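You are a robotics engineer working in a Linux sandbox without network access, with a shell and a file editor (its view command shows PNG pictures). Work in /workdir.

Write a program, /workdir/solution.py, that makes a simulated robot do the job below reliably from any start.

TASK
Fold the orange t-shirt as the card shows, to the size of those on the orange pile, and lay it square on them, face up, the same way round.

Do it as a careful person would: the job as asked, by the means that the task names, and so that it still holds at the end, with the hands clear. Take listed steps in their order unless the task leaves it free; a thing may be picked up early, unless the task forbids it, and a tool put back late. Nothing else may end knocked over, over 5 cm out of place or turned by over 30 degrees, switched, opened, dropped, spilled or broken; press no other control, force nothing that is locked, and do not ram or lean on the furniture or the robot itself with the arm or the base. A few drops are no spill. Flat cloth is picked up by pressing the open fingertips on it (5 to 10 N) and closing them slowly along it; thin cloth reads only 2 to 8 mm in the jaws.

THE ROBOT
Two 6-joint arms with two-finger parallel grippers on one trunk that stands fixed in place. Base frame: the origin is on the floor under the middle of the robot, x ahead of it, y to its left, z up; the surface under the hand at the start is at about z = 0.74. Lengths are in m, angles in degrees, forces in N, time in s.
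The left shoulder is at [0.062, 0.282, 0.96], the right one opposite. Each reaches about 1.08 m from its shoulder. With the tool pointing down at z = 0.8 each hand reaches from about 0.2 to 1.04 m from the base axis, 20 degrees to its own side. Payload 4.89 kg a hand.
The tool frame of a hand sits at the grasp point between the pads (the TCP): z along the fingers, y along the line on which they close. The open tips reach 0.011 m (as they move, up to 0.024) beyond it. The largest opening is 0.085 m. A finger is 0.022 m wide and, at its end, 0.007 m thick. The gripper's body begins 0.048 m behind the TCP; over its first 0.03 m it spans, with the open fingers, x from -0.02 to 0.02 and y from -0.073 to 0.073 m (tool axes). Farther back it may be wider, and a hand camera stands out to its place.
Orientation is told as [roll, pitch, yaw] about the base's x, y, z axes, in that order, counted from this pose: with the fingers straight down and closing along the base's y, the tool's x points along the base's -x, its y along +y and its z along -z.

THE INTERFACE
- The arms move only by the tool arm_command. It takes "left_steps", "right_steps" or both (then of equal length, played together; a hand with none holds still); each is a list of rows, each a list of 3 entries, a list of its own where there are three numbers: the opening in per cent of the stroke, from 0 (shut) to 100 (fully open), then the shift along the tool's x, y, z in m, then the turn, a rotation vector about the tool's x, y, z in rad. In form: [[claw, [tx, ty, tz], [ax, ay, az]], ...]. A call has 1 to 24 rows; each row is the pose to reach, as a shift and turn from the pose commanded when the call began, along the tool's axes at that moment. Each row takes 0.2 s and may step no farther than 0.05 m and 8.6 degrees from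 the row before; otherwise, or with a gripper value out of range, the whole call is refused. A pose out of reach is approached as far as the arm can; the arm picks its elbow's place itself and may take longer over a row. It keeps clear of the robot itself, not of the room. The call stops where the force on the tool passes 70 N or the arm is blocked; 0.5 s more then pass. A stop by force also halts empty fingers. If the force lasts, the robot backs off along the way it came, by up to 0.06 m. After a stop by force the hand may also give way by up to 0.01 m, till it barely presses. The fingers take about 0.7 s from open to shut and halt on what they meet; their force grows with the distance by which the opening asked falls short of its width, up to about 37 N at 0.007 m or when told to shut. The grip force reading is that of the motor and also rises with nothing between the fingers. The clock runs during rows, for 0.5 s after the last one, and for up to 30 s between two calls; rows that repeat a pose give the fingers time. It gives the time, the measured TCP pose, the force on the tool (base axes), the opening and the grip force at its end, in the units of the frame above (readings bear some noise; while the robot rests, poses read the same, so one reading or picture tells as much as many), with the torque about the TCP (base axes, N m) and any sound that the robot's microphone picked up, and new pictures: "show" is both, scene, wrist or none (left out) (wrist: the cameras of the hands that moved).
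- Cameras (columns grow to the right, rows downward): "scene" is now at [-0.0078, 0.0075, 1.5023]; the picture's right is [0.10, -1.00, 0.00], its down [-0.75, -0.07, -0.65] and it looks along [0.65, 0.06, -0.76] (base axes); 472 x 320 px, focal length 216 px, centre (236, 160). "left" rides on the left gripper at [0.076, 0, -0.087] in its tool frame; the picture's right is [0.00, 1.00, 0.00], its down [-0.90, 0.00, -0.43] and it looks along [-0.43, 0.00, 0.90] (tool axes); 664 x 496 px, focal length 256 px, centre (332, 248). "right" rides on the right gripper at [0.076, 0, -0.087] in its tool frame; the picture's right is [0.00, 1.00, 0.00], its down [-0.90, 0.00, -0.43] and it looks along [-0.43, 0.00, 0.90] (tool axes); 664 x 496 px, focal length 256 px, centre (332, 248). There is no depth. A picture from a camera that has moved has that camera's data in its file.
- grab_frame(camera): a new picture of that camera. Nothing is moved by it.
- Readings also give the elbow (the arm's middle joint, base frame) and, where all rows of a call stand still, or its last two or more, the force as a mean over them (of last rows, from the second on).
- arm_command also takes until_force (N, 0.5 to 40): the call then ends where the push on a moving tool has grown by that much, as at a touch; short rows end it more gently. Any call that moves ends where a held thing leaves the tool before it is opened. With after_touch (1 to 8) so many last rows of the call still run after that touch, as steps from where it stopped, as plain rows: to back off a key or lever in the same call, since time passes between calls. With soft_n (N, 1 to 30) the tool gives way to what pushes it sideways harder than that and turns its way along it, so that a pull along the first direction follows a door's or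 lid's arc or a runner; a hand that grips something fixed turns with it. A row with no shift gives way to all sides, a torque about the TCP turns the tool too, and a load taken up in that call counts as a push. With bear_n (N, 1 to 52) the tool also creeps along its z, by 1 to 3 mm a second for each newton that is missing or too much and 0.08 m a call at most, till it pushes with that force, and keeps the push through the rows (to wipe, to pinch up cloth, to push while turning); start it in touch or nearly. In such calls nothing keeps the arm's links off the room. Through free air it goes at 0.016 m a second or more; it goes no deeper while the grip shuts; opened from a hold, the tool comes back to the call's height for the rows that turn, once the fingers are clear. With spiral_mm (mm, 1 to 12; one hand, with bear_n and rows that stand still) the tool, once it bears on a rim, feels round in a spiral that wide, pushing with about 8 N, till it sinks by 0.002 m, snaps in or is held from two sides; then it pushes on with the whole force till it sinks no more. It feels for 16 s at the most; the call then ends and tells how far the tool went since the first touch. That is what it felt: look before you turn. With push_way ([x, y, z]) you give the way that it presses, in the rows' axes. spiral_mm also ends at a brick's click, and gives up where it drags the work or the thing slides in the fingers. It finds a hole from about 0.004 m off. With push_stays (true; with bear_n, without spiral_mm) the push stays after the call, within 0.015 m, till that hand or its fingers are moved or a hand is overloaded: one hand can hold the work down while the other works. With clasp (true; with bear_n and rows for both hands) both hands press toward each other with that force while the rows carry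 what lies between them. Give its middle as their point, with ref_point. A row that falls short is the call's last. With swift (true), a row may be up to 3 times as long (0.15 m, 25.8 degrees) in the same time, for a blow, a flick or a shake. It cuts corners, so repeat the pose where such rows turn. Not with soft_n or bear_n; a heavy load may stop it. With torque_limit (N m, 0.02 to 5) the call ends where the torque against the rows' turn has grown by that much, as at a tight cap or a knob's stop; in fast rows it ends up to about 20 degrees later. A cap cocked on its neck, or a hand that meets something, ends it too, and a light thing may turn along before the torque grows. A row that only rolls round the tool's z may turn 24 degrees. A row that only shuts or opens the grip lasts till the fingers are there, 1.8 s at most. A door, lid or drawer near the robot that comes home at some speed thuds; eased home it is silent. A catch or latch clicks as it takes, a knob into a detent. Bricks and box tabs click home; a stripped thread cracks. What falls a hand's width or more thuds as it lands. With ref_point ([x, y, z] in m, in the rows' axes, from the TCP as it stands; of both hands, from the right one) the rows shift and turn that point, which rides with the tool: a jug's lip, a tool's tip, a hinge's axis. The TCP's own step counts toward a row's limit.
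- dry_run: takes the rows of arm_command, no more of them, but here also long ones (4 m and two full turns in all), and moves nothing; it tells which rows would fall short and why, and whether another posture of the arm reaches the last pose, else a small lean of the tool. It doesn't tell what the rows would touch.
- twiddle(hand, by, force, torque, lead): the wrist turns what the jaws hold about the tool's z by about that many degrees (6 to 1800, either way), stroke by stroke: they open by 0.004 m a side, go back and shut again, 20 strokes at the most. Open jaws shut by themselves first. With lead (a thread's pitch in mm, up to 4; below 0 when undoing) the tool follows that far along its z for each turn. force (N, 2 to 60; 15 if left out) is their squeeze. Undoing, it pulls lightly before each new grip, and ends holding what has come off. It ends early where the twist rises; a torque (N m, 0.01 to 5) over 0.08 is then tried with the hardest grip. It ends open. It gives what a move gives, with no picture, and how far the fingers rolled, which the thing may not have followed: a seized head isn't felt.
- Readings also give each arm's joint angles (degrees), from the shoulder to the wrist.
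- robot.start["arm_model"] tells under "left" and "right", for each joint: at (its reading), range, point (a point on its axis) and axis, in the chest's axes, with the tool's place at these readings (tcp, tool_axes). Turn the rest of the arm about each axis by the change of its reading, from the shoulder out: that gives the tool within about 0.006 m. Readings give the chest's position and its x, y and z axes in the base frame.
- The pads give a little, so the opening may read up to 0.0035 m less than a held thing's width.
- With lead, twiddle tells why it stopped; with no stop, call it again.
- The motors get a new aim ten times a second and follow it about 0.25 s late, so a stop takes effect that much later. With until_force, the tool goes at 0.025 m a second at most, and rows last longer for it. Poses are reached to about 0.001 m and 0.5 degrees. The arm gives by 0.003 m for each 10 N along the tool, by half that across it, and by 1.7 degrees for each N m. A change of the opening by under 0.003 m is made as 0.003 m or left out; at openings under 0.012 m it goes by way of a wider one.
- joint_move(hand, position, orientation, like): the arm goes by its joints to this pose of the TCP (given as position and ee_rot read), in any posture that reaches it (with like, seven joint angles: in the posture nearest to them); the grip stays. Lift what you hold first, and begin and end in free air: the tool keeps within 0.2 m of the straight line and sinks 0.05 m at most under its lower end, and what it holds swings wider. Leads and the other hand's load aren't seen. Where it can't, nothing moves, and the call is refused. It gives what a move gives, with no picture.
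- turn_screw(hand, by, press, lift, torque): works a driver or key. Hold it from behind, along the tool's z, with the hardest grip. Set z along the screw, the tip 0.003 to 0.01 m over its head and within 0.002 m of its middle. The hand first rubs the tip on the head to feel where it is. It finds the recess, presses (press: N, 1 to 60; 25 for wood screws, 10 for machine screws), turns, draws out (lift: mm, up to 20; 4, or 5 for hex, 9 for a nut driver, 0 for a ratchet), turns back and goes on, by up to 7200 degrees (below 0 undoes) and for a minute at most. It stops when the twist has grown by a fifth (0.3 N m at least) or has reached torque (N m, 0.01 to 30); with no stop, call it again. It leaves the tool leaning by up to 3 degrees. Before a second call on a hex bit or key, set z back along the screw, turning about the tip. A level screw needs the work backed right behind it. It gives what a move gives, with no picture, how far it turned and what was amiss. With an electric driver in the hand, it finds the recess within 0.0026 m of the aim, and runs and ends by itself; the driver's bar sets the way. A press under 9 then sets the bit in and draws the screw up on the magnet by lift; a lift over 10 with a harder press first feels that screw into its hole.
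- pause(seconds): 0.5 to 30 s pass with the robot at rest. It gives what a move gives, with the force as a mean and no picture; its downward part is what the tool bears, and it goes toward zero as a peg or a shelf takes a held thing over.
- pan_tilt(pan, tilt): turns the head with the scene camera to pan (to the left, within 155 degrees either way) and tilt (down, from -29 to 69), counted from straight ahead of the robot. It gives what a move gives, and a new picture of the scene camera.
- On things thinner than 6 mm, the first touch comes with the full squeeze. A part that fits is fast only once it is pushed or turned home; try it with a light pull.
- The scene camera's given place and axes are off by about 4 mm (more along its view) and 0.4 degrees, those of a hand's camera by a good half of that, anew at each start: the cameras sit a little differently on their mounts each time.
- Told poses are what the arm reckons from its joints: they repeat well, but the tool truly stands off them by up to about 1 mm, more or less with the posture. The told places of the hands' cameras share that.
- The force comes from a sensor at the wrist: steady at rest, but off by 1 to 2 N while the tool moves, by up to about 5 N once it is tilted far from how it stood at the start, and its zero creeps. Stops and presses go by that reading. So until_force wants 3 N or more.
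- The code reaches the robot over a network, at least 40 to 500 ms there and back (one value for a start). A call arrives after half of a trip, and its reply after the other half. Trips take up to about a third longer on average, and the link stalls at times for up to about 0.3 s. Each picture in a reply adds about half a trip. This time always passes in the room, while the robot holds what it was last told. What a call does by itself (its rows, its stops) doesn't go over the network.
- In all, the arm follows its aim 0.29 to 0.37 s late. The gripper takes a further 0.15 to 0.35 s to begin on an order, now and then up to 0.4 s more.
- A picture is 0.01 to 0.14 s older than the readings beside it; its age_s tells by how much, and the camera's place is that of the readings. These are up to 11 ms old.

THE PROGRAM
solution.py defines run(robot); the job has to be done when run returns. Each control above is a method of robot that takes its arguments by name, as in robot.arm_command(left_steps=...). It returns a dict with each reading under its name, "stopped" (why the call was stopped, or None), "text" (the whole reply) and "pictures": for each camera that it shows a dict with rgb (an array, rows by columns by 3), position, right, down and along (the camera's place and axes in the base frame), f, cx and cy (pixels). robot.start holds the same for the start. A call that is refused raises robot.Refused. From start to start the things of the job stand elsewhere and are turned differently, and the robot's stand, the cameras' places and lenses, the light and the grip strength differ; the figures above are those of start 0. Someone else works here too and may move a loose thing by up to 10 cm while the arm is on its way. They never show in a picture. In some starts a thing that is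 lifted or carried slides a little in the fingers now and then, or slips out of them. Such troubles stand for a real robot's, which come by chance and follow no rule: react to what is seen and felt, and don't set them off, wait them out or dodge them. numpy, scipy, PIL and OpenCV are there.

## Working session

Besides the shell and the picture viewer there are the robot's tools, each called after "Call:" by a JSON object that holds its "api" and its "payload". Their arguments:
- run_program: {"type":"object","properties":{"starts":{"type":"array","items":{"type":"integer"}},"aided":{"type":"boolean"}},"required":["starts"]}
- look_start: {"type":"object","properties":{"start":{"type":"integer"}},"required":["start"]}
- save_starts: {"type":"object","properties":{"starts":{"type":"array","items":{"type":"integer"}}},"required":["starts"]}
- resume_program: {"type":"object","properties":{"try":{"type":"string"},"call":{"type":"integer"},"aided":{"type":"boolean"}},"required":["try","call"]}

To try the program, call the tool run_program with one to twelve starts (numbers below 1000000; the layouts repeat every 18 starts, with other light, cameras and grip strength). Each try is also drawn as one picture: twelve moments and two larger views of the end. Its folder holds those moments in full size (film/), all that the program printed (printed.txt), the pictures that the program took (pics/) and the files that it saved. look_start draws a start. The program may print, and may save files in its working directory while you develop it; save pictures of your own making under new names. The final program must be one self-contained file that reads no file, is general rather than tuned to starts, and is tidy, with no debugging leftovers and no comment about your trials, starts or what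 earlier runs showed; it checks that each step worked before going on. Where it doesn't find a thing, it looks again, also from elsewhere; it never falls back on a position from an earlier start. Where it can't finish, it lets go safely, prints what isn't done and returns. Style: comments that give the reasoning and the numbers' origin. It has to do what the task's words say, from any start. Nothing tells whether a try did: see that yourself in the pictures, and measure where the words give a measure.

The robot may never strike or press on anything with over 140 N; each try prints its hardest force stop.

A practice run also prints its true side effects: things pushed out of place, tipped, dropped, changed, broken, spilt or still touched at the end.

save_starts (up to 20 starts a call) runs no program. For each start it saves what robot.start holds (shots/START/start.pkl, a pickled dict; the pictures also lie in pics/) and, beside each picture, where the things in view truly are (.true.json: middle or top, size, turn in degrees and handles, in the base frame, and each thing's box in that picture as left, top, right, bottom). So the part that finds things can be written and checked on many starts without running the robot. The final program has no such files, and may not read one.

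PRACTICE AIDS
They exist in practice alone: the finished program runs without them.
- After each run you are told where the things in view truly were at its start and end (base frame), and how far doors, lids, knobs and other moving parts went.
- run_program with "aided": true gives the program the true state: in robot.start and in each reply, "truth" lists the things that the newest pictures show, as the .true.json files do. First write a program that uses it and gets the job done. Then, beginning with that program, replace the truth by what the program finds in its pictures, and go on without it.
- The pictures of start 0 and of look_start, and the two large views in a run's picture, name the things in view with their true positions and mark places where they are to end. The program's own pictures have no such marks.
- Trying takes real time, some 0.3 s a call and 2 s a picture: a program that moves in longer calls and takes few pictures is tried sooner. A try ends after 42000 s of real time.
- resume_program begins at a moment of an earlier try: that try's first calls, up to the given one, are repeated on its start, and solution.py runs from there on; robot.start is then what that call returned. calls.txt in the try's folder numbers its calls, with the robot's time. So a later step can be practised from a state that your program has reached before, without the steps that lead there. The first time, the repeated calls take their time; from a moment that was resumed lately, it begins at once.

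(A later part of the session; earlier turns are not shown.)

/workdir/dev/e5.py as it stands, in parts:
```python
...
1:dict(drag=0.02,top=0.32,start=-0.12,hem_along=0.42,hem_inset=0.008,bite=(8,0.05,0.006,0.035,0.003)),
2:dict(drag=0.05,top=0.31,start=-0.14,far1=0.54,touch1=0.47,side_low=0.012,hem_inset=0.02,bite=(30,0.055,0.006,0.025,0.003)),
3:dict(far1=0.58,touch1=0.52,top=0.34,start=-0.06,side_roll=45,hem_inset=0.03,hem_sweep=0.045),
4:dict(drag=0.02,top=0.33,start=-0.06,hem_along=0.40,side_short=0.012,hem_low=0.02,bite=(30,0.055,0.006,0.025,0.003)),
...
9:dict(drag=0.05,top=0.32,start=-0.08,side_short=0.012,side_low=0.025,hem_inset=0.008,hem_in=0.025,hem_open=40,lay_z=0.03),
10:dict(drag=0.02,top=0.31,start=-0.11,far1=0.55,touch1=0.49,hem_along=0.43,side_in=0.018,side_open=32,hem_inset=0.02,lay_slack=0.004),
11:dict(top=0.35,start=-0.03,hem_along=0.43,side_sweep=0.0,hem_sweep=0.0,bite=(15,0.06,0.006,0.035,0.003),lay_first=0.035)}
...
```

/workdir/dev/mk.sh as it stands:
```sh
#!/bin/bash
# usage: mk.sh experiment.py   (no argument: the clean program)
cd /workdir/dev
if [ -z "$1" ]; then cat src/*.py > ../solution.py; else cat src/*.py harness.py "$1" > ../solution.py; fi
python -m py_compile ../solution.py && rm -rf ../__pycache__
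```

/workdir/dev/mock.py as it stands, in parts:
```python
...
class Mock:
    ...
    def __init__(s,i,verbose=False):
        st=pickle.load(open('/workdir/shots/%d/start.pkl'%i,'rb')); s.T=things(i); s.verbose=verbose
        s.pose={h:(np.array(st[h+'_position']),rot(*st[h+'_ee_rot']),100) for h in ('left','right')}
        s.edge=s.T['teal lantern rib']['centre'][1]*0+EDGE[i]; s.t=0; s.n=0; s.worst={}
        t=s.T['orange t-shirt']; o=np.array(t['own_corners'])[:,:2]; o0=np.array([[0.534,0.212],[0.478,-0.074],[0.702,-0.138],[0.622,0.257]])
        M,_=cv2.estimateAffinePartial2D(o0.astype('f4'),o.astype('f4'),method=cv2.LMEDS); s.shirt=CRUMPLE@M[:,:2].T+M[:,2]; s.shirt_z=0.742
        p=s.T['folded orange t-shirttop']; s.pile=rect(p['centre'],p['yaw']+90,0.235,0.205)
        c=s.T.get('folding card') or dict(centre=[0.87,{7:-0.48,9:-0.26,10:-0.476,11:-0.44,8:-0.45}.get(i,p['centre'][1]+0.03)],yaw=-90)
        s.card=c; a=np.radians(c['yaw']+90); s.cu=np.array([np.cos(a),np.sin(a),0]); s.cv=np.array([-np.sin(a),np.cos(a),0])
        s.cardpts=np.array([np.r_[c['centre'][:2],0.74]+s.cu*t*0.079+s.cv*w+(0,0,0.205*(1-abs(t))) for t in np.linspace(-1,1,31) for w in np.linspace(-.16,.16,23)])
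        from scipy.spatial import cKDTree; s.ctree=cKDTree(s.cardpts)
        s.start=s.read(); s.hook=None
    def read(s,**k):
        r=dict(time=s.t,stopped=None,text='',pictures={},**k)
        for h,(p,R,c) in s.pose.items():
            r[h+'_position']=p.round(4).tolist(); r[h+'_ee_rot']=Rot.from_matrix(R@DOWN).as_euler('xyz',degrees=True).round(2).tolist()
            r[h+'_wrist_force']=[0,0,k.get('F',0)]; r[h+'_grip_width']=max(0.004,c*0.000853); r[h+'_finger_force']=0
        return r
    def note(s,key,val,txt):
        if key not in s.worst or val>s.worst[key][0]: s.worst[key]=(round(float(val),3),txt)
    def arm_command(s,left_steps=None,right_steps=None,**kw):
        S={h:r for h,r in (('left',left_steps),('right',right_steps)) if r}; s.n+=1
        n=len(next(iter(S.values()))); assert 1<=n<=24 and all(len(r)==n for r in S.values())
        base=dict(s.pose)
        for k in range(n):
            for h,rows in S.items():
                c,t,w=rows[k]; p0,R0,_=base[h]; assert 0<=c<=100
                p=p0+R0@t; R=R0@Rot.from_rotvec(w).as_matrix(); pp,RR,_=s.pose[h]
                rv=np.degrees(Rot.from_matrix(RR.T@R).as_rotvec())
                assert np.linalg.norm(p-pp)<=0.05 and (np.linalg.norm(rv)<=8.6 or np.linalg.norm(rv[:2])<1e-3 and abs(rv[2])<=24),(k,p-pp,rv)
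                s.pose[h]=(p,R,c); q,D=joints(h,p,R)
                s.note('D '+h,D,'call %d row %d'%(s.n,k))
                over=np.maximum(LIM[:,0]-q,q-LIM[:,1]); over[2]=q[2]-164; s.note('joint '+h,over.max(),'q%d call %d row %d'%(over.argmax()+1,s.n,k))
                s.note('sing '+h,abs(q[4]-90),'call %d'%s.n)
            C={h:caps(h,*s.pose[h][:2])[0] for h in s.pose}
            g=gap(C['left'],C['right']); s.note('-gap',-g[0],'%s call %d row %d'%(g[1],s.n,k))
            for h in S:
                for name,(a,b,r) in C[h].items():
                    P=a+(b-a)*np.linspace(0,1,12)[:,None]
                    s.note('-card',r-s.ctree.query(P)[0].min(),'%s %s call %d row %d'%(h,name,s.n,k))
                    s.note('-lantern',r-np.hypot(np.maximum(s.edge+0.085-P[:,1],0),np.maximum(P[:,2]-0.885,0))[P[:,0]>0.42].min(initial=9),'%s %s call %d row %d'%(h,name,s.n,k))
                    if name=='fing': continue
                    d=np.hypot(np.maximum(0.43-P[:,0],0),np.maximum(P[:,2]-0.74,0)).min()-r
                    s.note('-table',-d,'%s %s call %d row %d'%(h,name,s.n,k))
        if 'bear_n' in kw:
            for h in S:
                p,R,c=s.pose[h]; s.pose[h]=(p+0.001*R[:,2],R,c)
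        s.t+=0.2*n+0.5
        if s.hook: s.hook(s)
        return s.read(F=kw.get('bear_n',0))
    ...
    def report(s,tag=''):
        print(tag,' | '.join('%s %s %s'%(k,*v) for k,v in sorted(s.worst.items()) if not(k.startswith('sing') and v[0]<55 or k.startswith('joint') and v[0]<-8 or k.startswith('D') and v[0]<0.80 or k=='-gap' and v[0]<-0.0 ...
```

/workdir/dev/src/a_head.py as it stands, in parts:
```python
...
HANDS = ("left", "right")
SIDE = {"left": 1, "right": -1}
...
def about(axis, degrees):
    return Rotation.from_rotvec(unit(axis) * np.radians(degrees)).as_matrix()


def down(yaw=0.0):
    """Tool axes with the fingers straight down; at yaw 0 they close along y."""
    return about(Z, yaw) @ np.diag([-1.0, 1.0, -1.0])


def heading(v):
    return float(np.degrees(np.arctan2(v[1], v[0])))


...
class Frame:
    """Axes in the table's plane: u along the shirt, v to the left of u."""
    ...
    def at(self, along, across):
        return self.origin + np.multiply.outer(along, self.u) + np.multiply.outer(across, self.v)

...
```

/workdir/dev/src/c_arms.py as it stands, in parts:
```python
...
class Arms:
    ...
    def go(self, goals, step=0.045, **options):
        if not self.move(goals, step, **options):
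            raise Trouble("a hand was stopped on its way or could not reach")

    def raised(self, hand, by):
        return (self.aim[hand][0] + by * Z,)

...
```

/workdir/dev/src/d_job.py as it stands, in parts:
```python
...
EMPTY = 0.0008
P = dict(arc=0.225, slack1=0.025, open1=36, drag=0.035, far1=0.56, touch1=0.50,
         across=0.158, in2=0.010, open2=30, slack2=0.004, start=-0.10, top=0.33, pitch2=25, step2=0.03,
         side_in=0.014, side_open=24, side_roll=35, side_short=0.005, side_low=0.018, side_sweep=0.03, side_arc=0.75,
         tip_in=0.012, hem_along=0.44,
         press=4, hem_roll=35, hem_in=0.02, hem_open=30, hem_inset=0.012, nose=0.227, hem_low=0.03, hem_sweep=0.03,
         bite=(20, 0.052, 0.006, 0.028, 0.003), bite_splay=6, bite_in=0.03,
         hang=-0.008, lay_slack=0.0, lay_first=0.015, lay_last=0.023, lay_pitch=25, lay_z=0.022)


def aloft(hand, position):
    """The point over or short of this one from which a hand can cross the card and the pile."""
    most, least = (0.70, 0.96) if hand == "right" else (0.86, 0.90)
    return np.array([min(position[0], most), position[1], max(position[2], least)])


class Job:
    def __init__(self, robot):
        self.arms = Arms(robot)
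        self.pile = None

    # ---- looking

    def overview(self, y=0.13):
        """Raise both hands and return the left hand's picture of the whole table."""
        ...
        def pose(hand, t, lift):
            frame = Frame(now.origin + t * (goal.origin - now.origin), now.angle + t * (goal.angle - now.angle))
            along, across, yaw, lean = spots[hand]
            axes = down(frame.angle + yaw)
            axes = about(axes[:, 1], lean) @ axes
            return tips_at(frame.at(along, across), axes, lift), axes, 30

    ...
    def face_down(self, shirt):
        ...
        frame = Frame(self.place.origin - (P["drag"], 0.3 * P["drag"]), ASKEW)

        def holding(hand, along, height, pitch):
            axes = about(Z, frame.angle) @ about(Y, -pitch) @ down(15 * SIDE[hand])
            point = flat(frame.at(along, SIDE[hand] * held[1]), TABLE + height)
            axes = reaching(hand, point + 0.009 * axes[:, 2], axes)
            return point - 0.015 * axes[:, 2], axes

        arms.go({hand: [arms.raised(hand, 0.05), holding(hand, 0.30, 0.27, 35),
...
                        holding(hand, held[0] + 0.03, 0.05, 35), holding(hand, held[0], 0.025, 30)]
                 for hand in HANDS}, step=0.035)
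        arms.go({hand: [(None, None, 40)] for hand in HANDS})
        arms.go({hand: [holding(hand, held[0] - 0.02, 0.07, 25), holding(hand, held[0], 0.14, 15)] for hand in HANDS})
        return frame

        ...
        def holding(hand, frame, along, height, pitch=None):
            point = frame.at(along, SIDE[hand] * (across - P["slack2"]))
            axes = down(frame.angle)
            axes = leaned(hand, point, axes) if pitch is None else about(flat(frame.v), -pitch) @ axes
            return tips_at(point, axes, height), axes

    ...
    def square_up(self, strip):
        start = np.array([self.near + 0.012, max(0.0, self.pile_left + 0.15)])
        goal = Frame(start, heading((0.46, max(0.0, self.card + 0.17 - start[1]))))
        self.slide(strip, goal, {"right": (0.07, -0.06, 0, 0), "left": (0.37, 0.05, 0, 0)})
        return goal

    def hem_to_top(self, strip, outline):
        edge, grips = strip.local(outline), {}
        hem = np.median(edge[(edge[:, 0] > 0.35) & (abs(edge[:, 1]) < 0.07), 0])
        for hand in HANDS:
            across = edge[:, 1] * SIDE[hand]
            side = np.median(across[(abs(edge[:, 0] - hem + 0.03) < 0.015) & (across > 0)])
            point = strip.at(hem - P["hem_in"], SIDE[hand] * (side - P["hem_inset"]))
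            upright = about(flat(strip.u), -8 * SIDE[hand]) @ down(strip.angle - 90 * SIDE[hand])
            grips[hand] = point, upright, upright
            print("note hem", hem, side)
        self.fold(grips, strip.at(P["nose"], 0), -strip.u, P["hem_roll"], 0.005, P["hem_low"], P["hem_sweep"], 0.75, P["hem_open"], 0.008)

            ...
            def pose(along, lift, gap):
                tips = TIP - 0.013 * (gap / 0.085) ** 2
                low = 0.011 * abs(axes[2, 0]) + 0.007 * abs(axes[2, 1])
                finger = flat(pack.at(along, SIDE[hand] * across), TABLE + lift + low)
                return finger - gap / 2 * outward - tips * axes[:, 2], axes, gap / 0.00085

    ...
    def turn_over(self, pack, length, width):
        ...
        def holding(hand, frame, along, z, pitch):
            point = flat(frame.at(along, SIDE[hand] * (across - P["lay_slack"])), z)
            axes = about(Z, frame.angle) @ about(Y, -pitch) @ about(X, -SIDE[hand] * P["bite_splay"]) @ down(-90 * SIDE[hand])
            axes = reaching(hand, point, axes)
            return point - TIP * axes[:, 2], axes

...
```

View /workdir/dev/out/a.png

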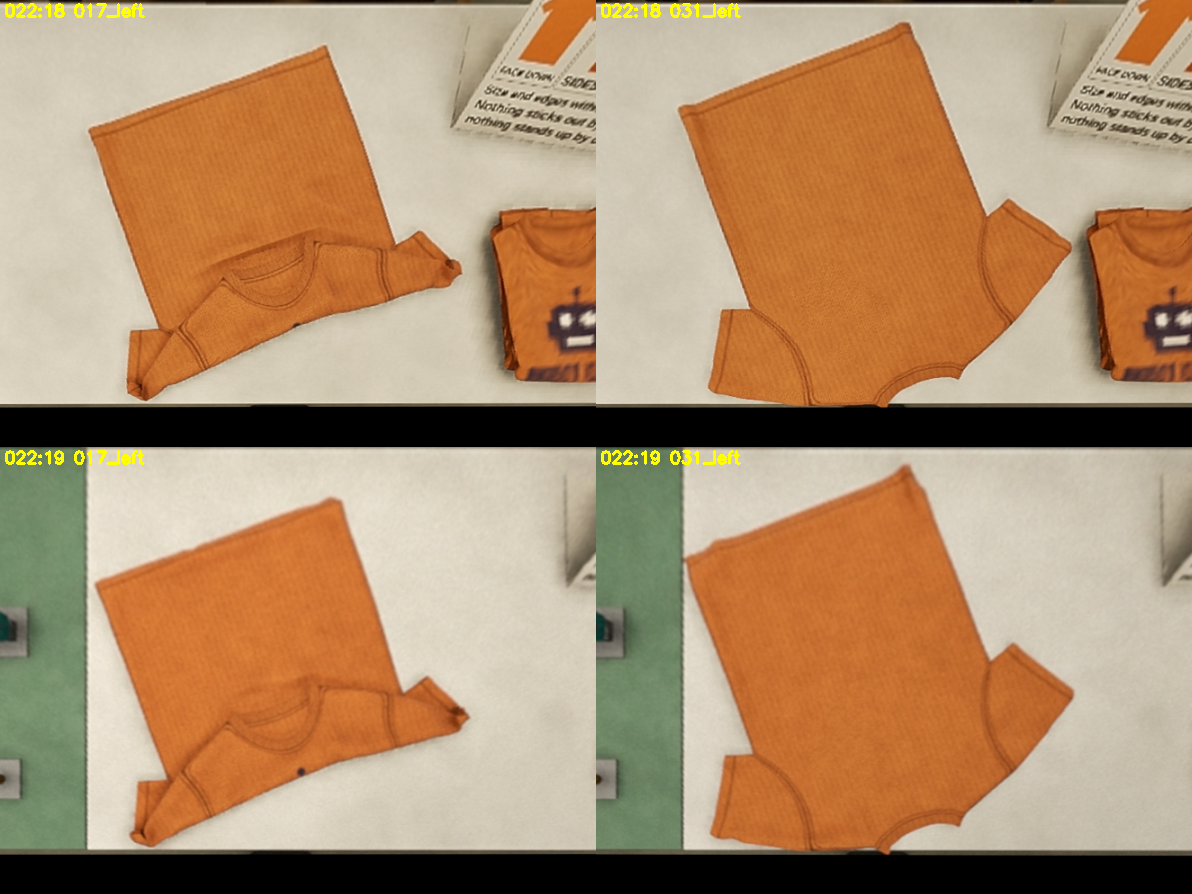

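```bash
cd /workdir/dev; python - <<'E'
s=open('src/d_job.py').read()
s=s.replace("far1=0.56, touch1=0.50,","high1=0.065, touch1=0.055,")
s=s.replace('''        arms.go({hand: [arms.raised(hand, 0.05), holding(hand, 0.30, 0.27, 35),
                        holding(hand, P["far1"], hang + 0.04, 60), (), (), ()] for hand in HANDS})
        arms.go({hand: [holding(hand, P["touch1"], hang - 0.02, 60), holding(hand, held[0] + 0.14, 0.15, 45),''','''        out = (self.far - 0.015 - frame.at(0, -held[1])[0]) / frame.u[0]
        arms.go({hand: [arms.raised(hand, 0.05), holding(hand, 0.30, 0.30, 35),
                        holding(hand, out, hang + P["high1"], 60), (), (), ()] for hand in HANDS})
        arms.go({hand: [holding(hand, out - P["touch1"], hang, 60), holding(hand, held[0] + 0.14, 0.15, 45),''')
a=s.index('def aloft'); b=s.index('class Job')
s=s[:a]+'''def aloft(hand, position):
    """The point near this one from which a hand can cross the card and the pile.
    The right hand has to keep low while it is under the left arm's elbow."""
    x, y, z = position
    if hand == "right":
        return np.array([min(x, 0.70), min(y, -0.06), max(z, 0.94)])
    return np.array([min(x, 0.86), y, max(z, 0.90)])


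'''+s[b:]
open('src/d_job.py','w').write(s)
s=open('mock.py').read()
s=s.replace("                    if name=='fing': continue\n","                    s.note('-wall',P[:,0].max()+r-1.01,'%s %s call %d row %d'%(h,name,s.n,k))\n                    if name=='fing': continue\n")
s=s.replace("k=='-gap' and v[0]<-0.05 or k in('-table','-card','-lantern')","k=='-gap' and v[0]<-0.06 or k in('-table','-card','-lantern','-wall')").replace("v[0]<0.80 or","v[0]<0.81 or").replace("v[0]<-8 or","v[0]<-4 or")
s=s.replace("            C={h:caps","            s.rec.append((s.n,{h:s.pose[h] for h in s.pose}))\n            C={h:caps").replace("s.worst={}\n        t=","s.worst={}; s.rec=[]\n        t=")
open('mock.py','w').write(s)
import re
s=open('e5.py').read()
s=s.replace('far1=0.54,touch1=0.47','high1=0.08,touch1=0.07').replace('far1=0.58,touch1=0.52','high1=0.05,touch1=0.045').replace('far1=0.55,touch1=0.49','high1=0.05,touch1=0.07')
open('e5.py','w').write(s)
E
python m2.py e5.py 0 1 2 3 4 5 6 7 8 9 10 11 2>&1 | cut -c1-250 | head -70
```

```text
  0 face_down -wall -0.019 right fing call 8 row 17
  0 hem_to_top -card 0.019 right cam call 52 row 1
  1 face_down -wall -0.019 right fing call 8 row 18
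  2 face_down -wall -0.019 right fing call 8 row 18
  2 side_in -lantern -0.025 left w1 call 30 row 0
  2 square_up D left 0.815 call 40 row 2
  2 turn_over -gap -0.033 w2-upper call 66 row 2
  2 end -gap -0.037 w2-w2 call 67 row 0
  3 face_down -wall -0.019 right fing call 8 row 20
  4 face_down -wall -0.019 right fing call 8 row 18
  4 square_up D left 0.821 call 40 row 2
  4 turn_over -gap -0.027 w2-w2 call 66 row 5
  4 end -gap -0.028 w2-w2 call 67 row 0
  5 face_down -wall -0.019 right fing call 8 row 18
  6 face_down -wall -0.019 right fing call 8 row 17
  6 turn_over -gap -0.043 w2-w2 call 66 row 5
  6 end -gap -0.04 w2-w2 call 67 row 0
  7 face_down -wall -0.019 right fing call 8 row 17
  7 square_up D left 0.81 call 40 row 2
  7 turn_over -gap -0.051 w2-upper call 66 row 5
  7 end -gap -0.055 w2-upper call 67 row 0
  8 face_down -wall -0.019 right fing call 8 row 18
  9 face_down -card -0.014 right jaw call 7 row 0 | -wall -0.019 right fing call 8 row 16
  9 spread -card -0.005 right w1 call 19 row 21
  9 hem_to_top -card 0.016 right cam call 49 row 3 | D right 0.813 call 49 row 5
  10 face_down -wall -0.019 right fing call 8 row 17
  10 square_up D left 0.813 call 40 row 2
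  10 turn_over -gap -0.029 w2-upper call 66 row 3
  10 end -gap -0.034 w2-w2 call 67 row 0
  11 face_down -wall -0.019 right fing call 8 row 18
```

```bash
cd /workdir/dev; python - <<'E'
s=open('src/d_job.py').read()
s=s.replace("lay_pitch=25,","lay_pitch=20, lay_splay=12,")
s=s.replace('''about(Y, -pitch) @ about(X, -SIDE[hand] * P["bite_splay"]) @ down(-90 * SIDE[hand])
            axes = reaching''','''about(Y, -pitch) @ about(X, -SIDE[hand] * (P["lay_splay"] if frame is self.pile and hand == "left" else P["bite_splay"])) @ down(-90 * SIDE[hand])
            axes = reaching''')
s=s.replace('"left": (0.37, 0.05, 0, 0)','"left": (0.35, 0.05, 0, 0)')
open('src/d_job.py','w').write(s)
E
sed -i "s/k in('-table','-card','-lantern','-wall') and v\[0\]<-0.025/k in('-table','-card','-lantern','-wall') and v[0]<-0.015/" mock.py
python m2.py e5.py 0 1 2 3 4 5 6 7 8 9 10 11 2>&1 | cut -c1-250 | head -70
```

```text
  0 hem_to_top -card 0.019 right cam call 52 row 1
  2 square_up D left 0.815 call 40 row 2
  4 square_up D left 0.821 call 40 row 2
  4 turn_over -gap -0.057 w2-w2 call 66 row 5
  4 end -gap -0.059 w2-w2 call 67 row 0
  7 square_up D left 0.81 call 40 row 2
  9 face_down -card -0.014 right jaw call 7 row 0
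  9 spread -card -0.005 right w1 call 19 row 21
  9 hem_to_top -card 0.016 right cam call 49 row 3 | D right 0.813 call 49 row 5
  10 square_up D left 0.813 call 40 row 2
  10 turn_over -gap -0.06 w2-upper call 66 row 4
```

```bash
cd /workdir/dev; python - <<'E'
s=open('src/d_job.py').read()
s=s.replace("min(x, 0.86), y,","min(x, 0.81), y,")
s=s.replace('''        start = np.array([self.near + 0.012, max(0.0, self.pile_left + 0.15)])
        goal = Frame(start, heading((0.46, max(0.0, self.card + 0.17 - start[1]))))
''','''        goal = Frame((self.near + 0.012, max(0.0, self.pile_left + 0.15, self.card + 0.225)), 0)
''')
open('src/d_job.py','w').write(s)
E
python m2.py e5.py 0 1 2 3 4 5 6 7 8 9 10 11 17 2>&1 | cut -c1-250 | head -70
```

```text
  4 turn_over -gap -0.057 w2-w2 call 66 row 5
  4 end -gap -0.059 w2-w2 call 67 row 0
  7 side_in -gap -0.059 w3-w3 call 24 row 8
  9 face_down -card -0.014 right jaw call 7 row 0
  9 spread -card -0.005 right w1 call 19 row 21
  9 hem_to_top -card 0.001 right cam call 49 row 4 | D right 0.822 call 49 row 5 | joint left -2.336 q3 call 54 row 4
  9 turn_over joint left -2.757 q3 call 55 row 0
  10 turn_over -gap -0.06 w2-upper call 66 row 4
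  17 spread -card -0.008 right w1 call 19 row 22
  17 hem_to_top -card -0.013 right cam call 49 row 3 | D right 0.816 call 49 row 5
```

```bash
cd /workdir/dev; python - <<'E'
s=open('src/d_job.py').read()
s=s.replace("self.card + 0.225)), 0)","self.card + 0.17)), 0)")
s=s.replace("@ down(strip.angle - 90 * SIDE[hand])","@ down(strip.angle - 90)")
open('src/d_job.py','w').write(s)
E
python m2.py e5.py 0 1 2 3 4 5 6 7 8 9 10 11 17 2>&1 | cut -c1-250 | head -70
```

```text
  3 hem_to_top -gap -0.042 w3-cam call 49 row 5
  3 turn_over -gap -0.045 w3-cam call 55 row 0
  4 turn_over -gap -0.057 w2-w2 call 66 row 5
  4 end -gap -0.059 w2-w2 call 67 row 0
  7 side_in -gap -0.059 w3-w3 call 24 row 8
  9 face_down -card -0.014 right jaw call 7 row 0
  9 spread -card -0.005 right w1 call 19 row 21
  9 hem_to_top -card -0.009 right w3 call 49 row 4
  10 turn_over -gap -0.06 w2-upper call 66 row 4
  17 spread -card -0.008 right w1 call 19 row 22
```

```bash
cd /workdir/dev; ./mk.sh e5.py; cp e5.py e5_023.py
```

```text
(no output)
```

Call:
{"api": "run_program", "payload": {"starts": [18,19,20,21,22,23,24,25,26,27,28,29], "aided": true}}

```text
start 18: the program ran to its end; ended at 191 s after 72 calls; force stops 0; side effects: none; picture: runs/023_start18/film.png
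truly, at the start (base frame, m): orange t-shirt middle [0.636, 0.08, 0.751], its own corners (two of the hem, then the upper outer ends) [[0.534, 0.212, 0.742], [0.478, -0.074, 0.742], [0.702, -0.138, 0.741], [0.622, 0.257, 0.741]], the middle of its top edge [0.808, 0.122, 0.742], 54% lying open; folded orange t-shirt middle [0.584, -0.321, 0.771], turned -86.0 degrees; teal lantern rib middle [0.732, 0.598, 0.81], turned -180.0 degrees; folded orange t-shirt middle [0.597, -0.325, 0.75], turned -88.0 degrees; teal lantern rib middle [0.732, 0.636, 0.81], turned -180.0 degrees; lantern stem middle [0.53, 0.616, 0.808], turned -90.0 degrees; teal lantern rib middle [0.732, 0.674, 0.81], turned -180.0 degrees
truly, at the end (base frame, m): orange t-shirt middle [0.557, -0.321, 0.794], its own corners (two of the hem, then the upper outer ends) [[0.671, -0.25, 0.783], [0.688, -0.368, 0.783], [0.566, -0.278, 0.797], [0.571, -0.328, 0.803]], the middle of its top edge [0.65, -0.314, 0.794], 28% lying open; folded orange t-shirt middle [0.584, -0.321, 0.771], turned -86.0 degrees; folded orange t-shirt middle [0.597, -0.325, 0.75], turned -88.0 degrees; folding card middle [0.87, -0.339, 0.842], turned -100.0 degrees

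start 19: the program ran to its end; ended at 182 s after 73 calls; force stops 0; side effects: none; picture: runs/023_start19/film.png
truly, at the start (base frame, m): orange t-shirt middle [0.668, -0.044, 0.751], its own corners (two of the hem, then the upper outer ends) [[0.551, 0.075, 0.742], [0.529, -0.215, 0.742], [0.758, -0.253, 0.741], [0.632, 0.13, 0.741]], the middle of its top edge [0.834, 0.018, 0.742], 54% lying open; folded orange t-shirt middle [0.623, -0.496, 0.771], turned -97.0 degrees; folded orange t-shirt middle [0.632, -0.51, 0.75], turned -99.0 degrees; teal lantern rib middle [0.732, 0.448, 0.81], turned -180.0 degrees; lantern stem middle [0.53, 0.466, 0.808], turned -90.0 degrees; teal lantern rib middle [0.732, 0.486, 0.81], turned -180.0 degrees; teal lantern rib middle [0.732, 0.524, 0.81], turned -180.0 degrees; folding card middle [0.879, -0.483, 0.842], turned -89.0 degrees; stem holder middle [0.53, 0.524, 0.748], turned -90.0 degrees; teal lantern rib middle [0.732, 0.562, 0.81], turned -180.0 degrees; rib rack middle [0.735, 0.524, 0.75], turned -90.0 degrees; teal lantern rib middle [0.732, 0.6, 0.81], turned -180.0 degrees
truly, at the end (base frame, m): orange t-shirt middle [0.603, -0.49, 0.795], its own corners (two of the hem, then the upper outer ends) [[0.731, -0.469, 0.791], [0.721, -0.571, 0.791], [0.634, -0.459, 0.802], [0.606, -0.536, 0.79]], the middle of its top edge [0.711, -0.487, 0.804], 26% lying open; folded orange t-shirt middle [0.623, -0.496, 0.771], turned -97.0 degrees; folded orange t-shirt middle [0.632, -0.51, 0.75], turned -99.0 degrees; folding card middle [0.879, -0.483, 0.842], turned -89.0 degrees

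start 20: the program ran to its end; ended at 128 s after 46 calls; force stops 0; side effects: camp tee is still touched; picture: runs/023_start20/film.png
truly, at the start (base frame, m): orange t-shirt middle [0.621, -0.095, 0.751], its own corners (two of the hem, then the upper outer ends) [[0.519, 0.038, 0.742], [0.462, -0.248, 0.742], [0.685, -0.314, 0.741], [0.607, 0.082, 0.741]], the middle of its top edge [0.793, -0.054, 0.742], 54% lying open; folded orange t-shirt middle [0.6, -0.489, 0.771], turned -88.0 degrees; folded orange t-shirt middle [0.61, -0.495, 0.75], turned -91.0 degrees; teal lantern rib middle [0.732, 0.448, 0.81], turned -180.0 degrees; lantern stem middle [0.53, 0.466, 0.808], turned -90.0 degrees; teal lantern rib middle [0.732, 0.486, 0.81], turned -180.0 degrees
truly, at the end (base frame, m): orange t-shirt middle [0.669, 0.092, 0.747], its own corners (two of the hem, then the upper outer ends) [[0.884, 0.23, 0.757], [0.914, 0.142, 0.766], [0.573, 0.07, 0.757], [0.559, 0.004, 0.76]], the middle of its top edge [0.472, 0.022, 0.743], 54% lying open; teal lantern rib middle [0.732, 0.448, 0.81], turned -180.0 degrees; teal lantern rib middle [0.732, 0.486, 0.81], turned -180.0 degrees; rib rack middle [0.735, 0.524, 0.75], turned -90.0 degrees; teal lantern rib middle [0.732, 0.524, 0.81], turned -180.0 degrees; lantern stem middle [0.53, 0.466, 0.808], turned -90.0 degrees; teal lantern rib middle [0.732, 0.562, 0.81], turned -180.0 degrees; stem holder middle [0.53, 0.524, 0.748], turned -90.0 degrees; teal lantern rib middle [0.732, 0.6, 0.81], turned -180.0 degrees
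ERR Trouble('no touch')

start 21: the program ran to its end; ended at 190 s after 73 calls; force stops 0; side effects: none; picture: runs/023_start21/film.png
truly, at the start (base frame, m): orange t-shirt middle [0.698, 0.018, 0.751], its own corners (two of the hem, then the upper outer ends) [[0.65, 0.178, 0.742], [0.495, -0.069, 0.742], [0.68, -0.209, 0.741], [0.748, 0.188, 0.741]], the middle of its top edge [0.874, -0.005, 0.742], 54% lying open; folded orange t-shirt middle [0.584, -0.383, 0.771], turned -92.0 degrees; folding card middle [0.852, -0.467, 0.842], turned -88.0 degrees; folded orange t-shirt middle [0.593, -0.393, 0.75], turned -94.0 degrees; lantern stem middle [0.53, 0.516, 0.808], turned -90.0 degrees; teal lantern rib middle [0.732, 0.498, 0.81], turned -180.0 degrees
truly, at the end (base frame, m): orange t-shirt middle [0.562, -0.372, 0.793], its own corners (two of the hem, then the upper outer ends) [[0.696, -0.275, 0.79], [0.695, -0.43, 0.802], [0.581, -0.329, 0.8], [0.564, -0.423, 0.79]], the middle of its top edge [0.669, -0.35, 0.795], 29% lying open; folded orange t-shirt middle [0.584, -0.383, 0.771], turned -92.0 degrees; folded orange t-shirt middle [0.593, -0.393, 0.75], turned -94.0 degrees; folding card middle [0.852, -0.467, 0.842], turned -88.0 degrees

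start 22: the program ran to its end; ended at 183 s after 74 calls; force stops 0; side effects: none; picture: runs/023_start22/film.png
truly, at the start (base frame, m): orange t-shirt middle [0.691, -0.023, 0.751], its own corners (two of the hem, then the upper outer ends) [[0.613, 0.125, 0.742], [0.509, -0.147, 0.742], [0.718, -0.249, 0.741], [0.707, 0.154, 0.741]], the middle of its top edge [0.868, -0.011, 0.742], 54% lying open; folded orange t-shirt middle [0.623, -0.459, 0.771], turned -78.0 degrees; folding card middle [0.895, -0.405, 0.842], turned -91.0 degrees; folded orange t-shirt middle [0.637, -0.458, 0.75], turned -81.0 degrees; lantern stem middle [0.53, 0.516, 0.808], turned -90.0 degrees; teal lantern rib middle [0.732, 0.498, 0.81], turned -180.0 degrees
truly, at the end (base frame, m): orange t-shirt middle [0.602, -0.459, 0.793], its own corners (two of the hem, then the upper outer ends) [[0.738, -0.369, 0.794], [0.759, -0.493, 0.798], [0.592, -0.437, 0.791], [0.631, -0.477, 0.788]], the middle of its top edge [0.701, -0.433, 0.798], 30% lying open; folded orange t-shirt middle [0.623, -0.459, 0.771], turned -78.0 degrees; folded orange t-shirt middle [0.637, -0.458, 0.75], turned -81.0 degrees; folding card middle [0.895, -0.405, 0.842], turned -91.0 degrees

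start 23: the program ran to its end; ended at 203 s after 76 calls; force stops 0; side effects: none; picture: runs/023_start23/film.png
truly, at the start (base frame, m): orange t-shirt middle [0.666, 0.007, 0.751], its own corners (two of the hem, then the upper outer ends) [[0.588, 0.155, 0.742], [0.483, -0.116, 0.742], [0.691, -0.219, 0.741], [0.682, 0.184, 0.741]], the middle of its top edge [0.842, 0.018, 0.742], 54% lying open; folded orange t-shirt middle [0.589, -0.372, 0.771], turned -91.0 degrees; folded orange t-shirt middle [0.598, -0.381, 0.75], turned -94.0 degrees; folding card middle [0.856, -0.459, 0.842], turned -86.0 degrees; lantern stem middle [0.53, 0.516, 0.808], turned -90.0 degrees; teal lantern rib middle [0.732, 0.498, 0.81], turned -180.0 degrees; teal lantern rib middle [0.732, 0.536, 0.81], turned -180.0 degrees; teal lantern rib middle [0.732, 0.574, 0.81], turned -180.0 degrees; stem holder middle [0.53, 0.574, 0.748], turned -90.0 degrees; teal lantern rib middle [0.732, 0.612, 0.81], turned -180.0 degrees; rib rack middle [0.735, 0.574, 0.75], turned -90.0 degrees
truly, at the end (base frame, m): orange t-shirt middle [0.57, -0.369, 0.794], its own corners (two of the hem, then the upper outer ends) [[0.657, -0.269, 0.783], [0.663, -0.398, 0.783], [0.594, -0.345, 0.792], [0.577, -0.416, 0.79]], the middle of its top edge [0.664, -0.387, 0.805], 26% lying open; folded orange t-shirt middle [0.589, -0.372, 0.771], turned -91.0 degrees; folded orange t-shirt middle [0.598, -0.381, 0.75], turned -94.0 degrees; folding card middle [0.856, -0.459, 0.842], turned -86.0 degrees

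start 24: the program ran to its end; ended at 198 s after 71 calls; force stops 0; side effects: none; picture: runs/023_start24/film.png
truly, at the start (base frame, m): orange t-shirt middle [0.657, 0.009, 0.751], its own corners (two of the hem, then the upper outer ends) [[0.533, 0.12, 0.742], [0.53, -0.171, 0.742], [0.761, -0.194, 0.741], [0.611, 0.18, 0.741]], the middle of its top edge [0.819, 0.081, 0.742], 54% lying open; folded orange t-shirt middle [0.587, -0.451, 0.771], turned -93.0 degrees; folded orange t-shirt middle [0.596, -0.462, 0.75], turned -96.0 degrees; lantern stem middle [0.53, 0.516, 0.808], turned -90.0 degrees; folding card middle [0.848, -0.395, 0.842], turned -89.0 degrees
truly, at the end (base frame, m): orange t-shirt middle [0.563, -0.447, 0.794], its own corners (two of the hem, then the upper outer ends) [[0.698, -0.377, 0.805], [0.679, -0.576, 0.754], [0.589, -0.414, 0.796], [0.583, -0.49, 0.787]], the middle of its top edge [0.667, -0.455, 0.8], 30% lying open; folded orange t-shirt middle [0.587, -0.451, 0.771], turned -93.0 degrees; folded orange t-shirt middle [0.596, -0.462, 0.75], turned -96.0 degrees; folding card middle [0.848, -0.395, 0.842], turned -89.0 degrees

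start 25: the program ran to its end; ended at 180 s after 71 calls; force stops 0; side effects: none; picture: runs/023_start25/film.png
truly, at the start (base frame, m): orange t-shirt middle [0.634, -0.062, 0.751], its own corners (two of the hem, then the upper outer ends) [[0.531, 0.069, 0.742], [0.478, -0.218, 0.742], [0.702, -0.28, 0.741], [0.618, 0.115, 0.741]], the middle of its top edge [0.806, -0.018, 0.742], 54% lying open; folded orange t-shirt middle [0.628, -0.55, 0.771], turned -90.0 degrees; folded orange t-shirt middle [0.637, -0.558, 0.75], turned -93.0 degrees; lantern stem middle [0.53, 0.416, 0.808], turned -90.0 degrees; teal lantern rib middle [0.732, 0.398, 0.81], turned -180.0 degrees
truly, at the end (base frame, m): orange t-shirt middle [0.599, -0.552, 0.798], its own corners (two of the hem, then the upper outer ends) [[0.705, -0.497, 0.787], [0.698, -0.613, 0.789], [0.648, -0.529, 0.806], [0.615, -0.566, 0.786]], the middle of its top edge [0.711, -0.549, 0.783], 25% lying open; folded orange t-shirt middle [0.628, -0.55, 0.771], turned -90.0 degrees; folded orange t-shirt middle [0.637, -0.558, 0.75], turned -93.0 degrees; folding card middle [0.875, -0.481, 0.842], turned -89.0 degrees

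start 26: the program ran to its end; ended at 195 s after 73 calls; force stops 0; side effects: none; picture: runs/023_start26/film.png
truly, at the start (base frame, m): orange t-shirt middle [0.682, 0.01, 0.751], its own corners (two of the hem, then the upper outer ends) [[0.602, 0.157, 0.742], [0.502, -0.117, 0.742], [0.712, -0.215, 0.741], [0.696, 0.187, 0.741]], the middle of its top edge [0.859, 0.025, 0.742], 54% lying open; folded orange t-shirt middle [0.589, -0.38, 0.771], turned -92.0 degrees; folded orange t-shirt middle [0.598, -0.389, 0.75], turned -94.0 degrees; lantern stem middle [0.53, 0.516, 0.808], turned -90.0 degrees; teal lantern rib middle [0.732, 0.498, 0.81], turned -180.0 degrees; teal lantern rib middle [0.732, 0.536, 0.81], turned -180.0 degrees
truly, at the end (base frame, m): orange t-shirt middle [0.569, -0.379, 0.793], its own corners (two of the hem, then the upper outer ends) [[0.722, -0.315, 0.795], [0.713, -0.473, 0.791], [0.586, -0.333, 0.798], [0.574, -0.422, 0.786]], the middle of its top edge [0.675, -0.375, 0.796], 30% lying open; folded orange t-shirt middle [0.589, -0.38, 0.771], turned -92.0 degrees; folded orange t-shirt middle [0.598, -0.389, 0.75], turned -94.0 degrees; folding card middle [0.847, -0.446, 0.842], turned -90.0 degrees

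start 27: the program ran to its end; ended at 120 s after 51 calls; force stops 0; side effects: none; picture: runs/023_start27/film.png
truly, at the start (base frame, m): orange t-shirt middle [0.682, 0.113, 0.751], its own corners (two of the hem, then the upper outer ends) [[0.553, 0.219, 0.742], [0.563, -0.072, 0.742], [0.795, -0.085, 0.741], [0.628, 0.282, 0.741]], the middle of its top edge [0.84, 0.193, 0.742], 54% lying open; folded orange t-shirt middle [0.596, -0.308, 0.771], turned -91.0 degrees; folded orange t-shirt middle [0.605, -0.318, 0.75], turned -94.0 degrees; lantern stem middle [0.53, 0.616, 0.808], turned -90.0 degrees; teal lantern rib middle [0.732, 0.598, 0.81], turned -180.0 degrees; teal lantern rib middle [0.732, 0.636, 0.81], turned -180.0 degrees; teal lantern rib middle [0.732, 0.674, 0.81], turned -180.0 degrees; folding card middle [0.863, -0.253, 0.842], turned -86.0 degrees; stem holder middle [0.53, 0.674, 0.748], turned -90.0 degrees; teal lantern rib middle [0.732, 0.712, 0.81], turned -180.0 degrees; rib rack middle [0.735, 0.674, 0.75], turned -90.0 degrees
truly, at the end (base frame, m): orange t-shirt middle [0.677, 0.077, 0.747], its own corners (two of the hem, then the upper outer ends) [[0.927, 0.12, 0.757], [0.923, 0.045, 0.766], [0.553, 0.122, 0.754], [0.535, 0.049, 0.758]], the middle of its top edge [0.459, 0.073, 0.742], 53% lying open; folding card middle [0.863, -0.253, 0.842], turned -86.0 degrees; folded orange t-shirt middle [0.596, -0.308, 0.771], turned -91.0 degrees; folded orange t-shirt middle [0.605, -0.318, 0.75], turned -94.0 degrees
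ERR Trouble('a hand was stopped on its way or could not reach')

start 28: the program ran to its end; ended at 191 s after 72 calls; force stops 0; side effects: none; picture: runs/023_start28/film.png
truly, at the start (base frame, m): orange t-shirt middle [0.637, -0.089, 0.751], its own corners (two of the hem, then the upper outer ends) [[0.542, 0.049, 0.742], [0.47, -0.234, 0.742], [0.69, -0.31, 0.741], [0.632, 0.089, 0.741]], the middle of its top edge [0.811, -0.056, 0.742], 54% lying open; teal lantern rib middle [0.732, 0.448, 0.81], turned -180.0 degrees; folded orange t-shirt middle [0.579, -0.465, 0.771], turned -90.0 degrees; lantern stem middle [0.53, 0.466, 0.808], turned -90.0 degrees; folded orange t-shirt middle [0.589, -0.473, 0.75], turned -93.0 degrees; teal lantern rib middle [0.732, 0.486, 0.81], turned -180.0 degrees; teal lantern rib middle [0.732, 0.524, 0.81], turned -180.0 degrees
truly, at the end (base frame, m): orange t-shirt middle [0.557, -0.459, 0.794], its own corners (two of the hem, then the upper outer ends) [[0.704, -0.409, 0.793], [0.69, -0.534, 0.788], [0.577, -0.418, 0.796], [0.579, -0.487, 0.787]], the middle of its top edge [0.658, -0.457, 0.795], 29% lying open; folded orange t-shirt middle [0.579, -0.465, 0.771], turned -90.0 degrees; folded orange t-shirt middle [0.589, -0.473, 0.75], turned -93.0 degrees; folding card middle [0.875, -0.462, 0.842], turned -89.0 degrees

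start 29: the program ran to its end; ended at 175 s after 73 calls; force stops 0; side effects: none; picture: runs/023_start29/film.png
truly, at the start (base frame, m): orange t-shirt middle [0.686, 0.032, 0.751], its own corners (two of the hem, then the upper outer ends) [[0.609, 0.18, 0.742], [0.503, -0.091, 0.742], [0.711, -0.194, 0.741], [0.703, 0.209, 0.741]], the middle of its top edge [0.862, 0.043, 0.742], 54% lying open; folded orange t-shirt middle [0.628, -0.371, 0.771], turned -87.0 degrees; folded orange t-shirt middle [0.639, -0.377, 0.75], turned -89.0 degrees; lantern stem middle [0.53, 0.516, 0.808], turned -90.0 degrees; folding card middle [0.887, -0.436, 0.842], turned -89.0 degrees; teal lantern rib middle [0.732, 0.498, 0.81], turned -180.0 degrees; teal lantern rib middle [0.732, 0.536, 0.81], turned -180.0 degrees
truly, at the end (base frame, m): orange t-shirt middle [0.591, -0.371, 0.792], its own corners (two of the hem, then the upper outer ends) [[0.72, -0.285, 0.79], [0.75, -0.427, 0.792], [0.576, -0.34, 0.791], [0.607, -0.412, 0.789]], the middle of its top edge [0.696, -0.37, 0.789], 30% lying open; folded orange t-shirt middle [0.628, -0.371, 0.771], turned -87.0 degrees; folded orange t-shirt middle [0.639, -0.377, 0.75], turned -89.0 degrees; folding card middle [0.887, -0.436, 0.842], turned -89.0 degrees
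```

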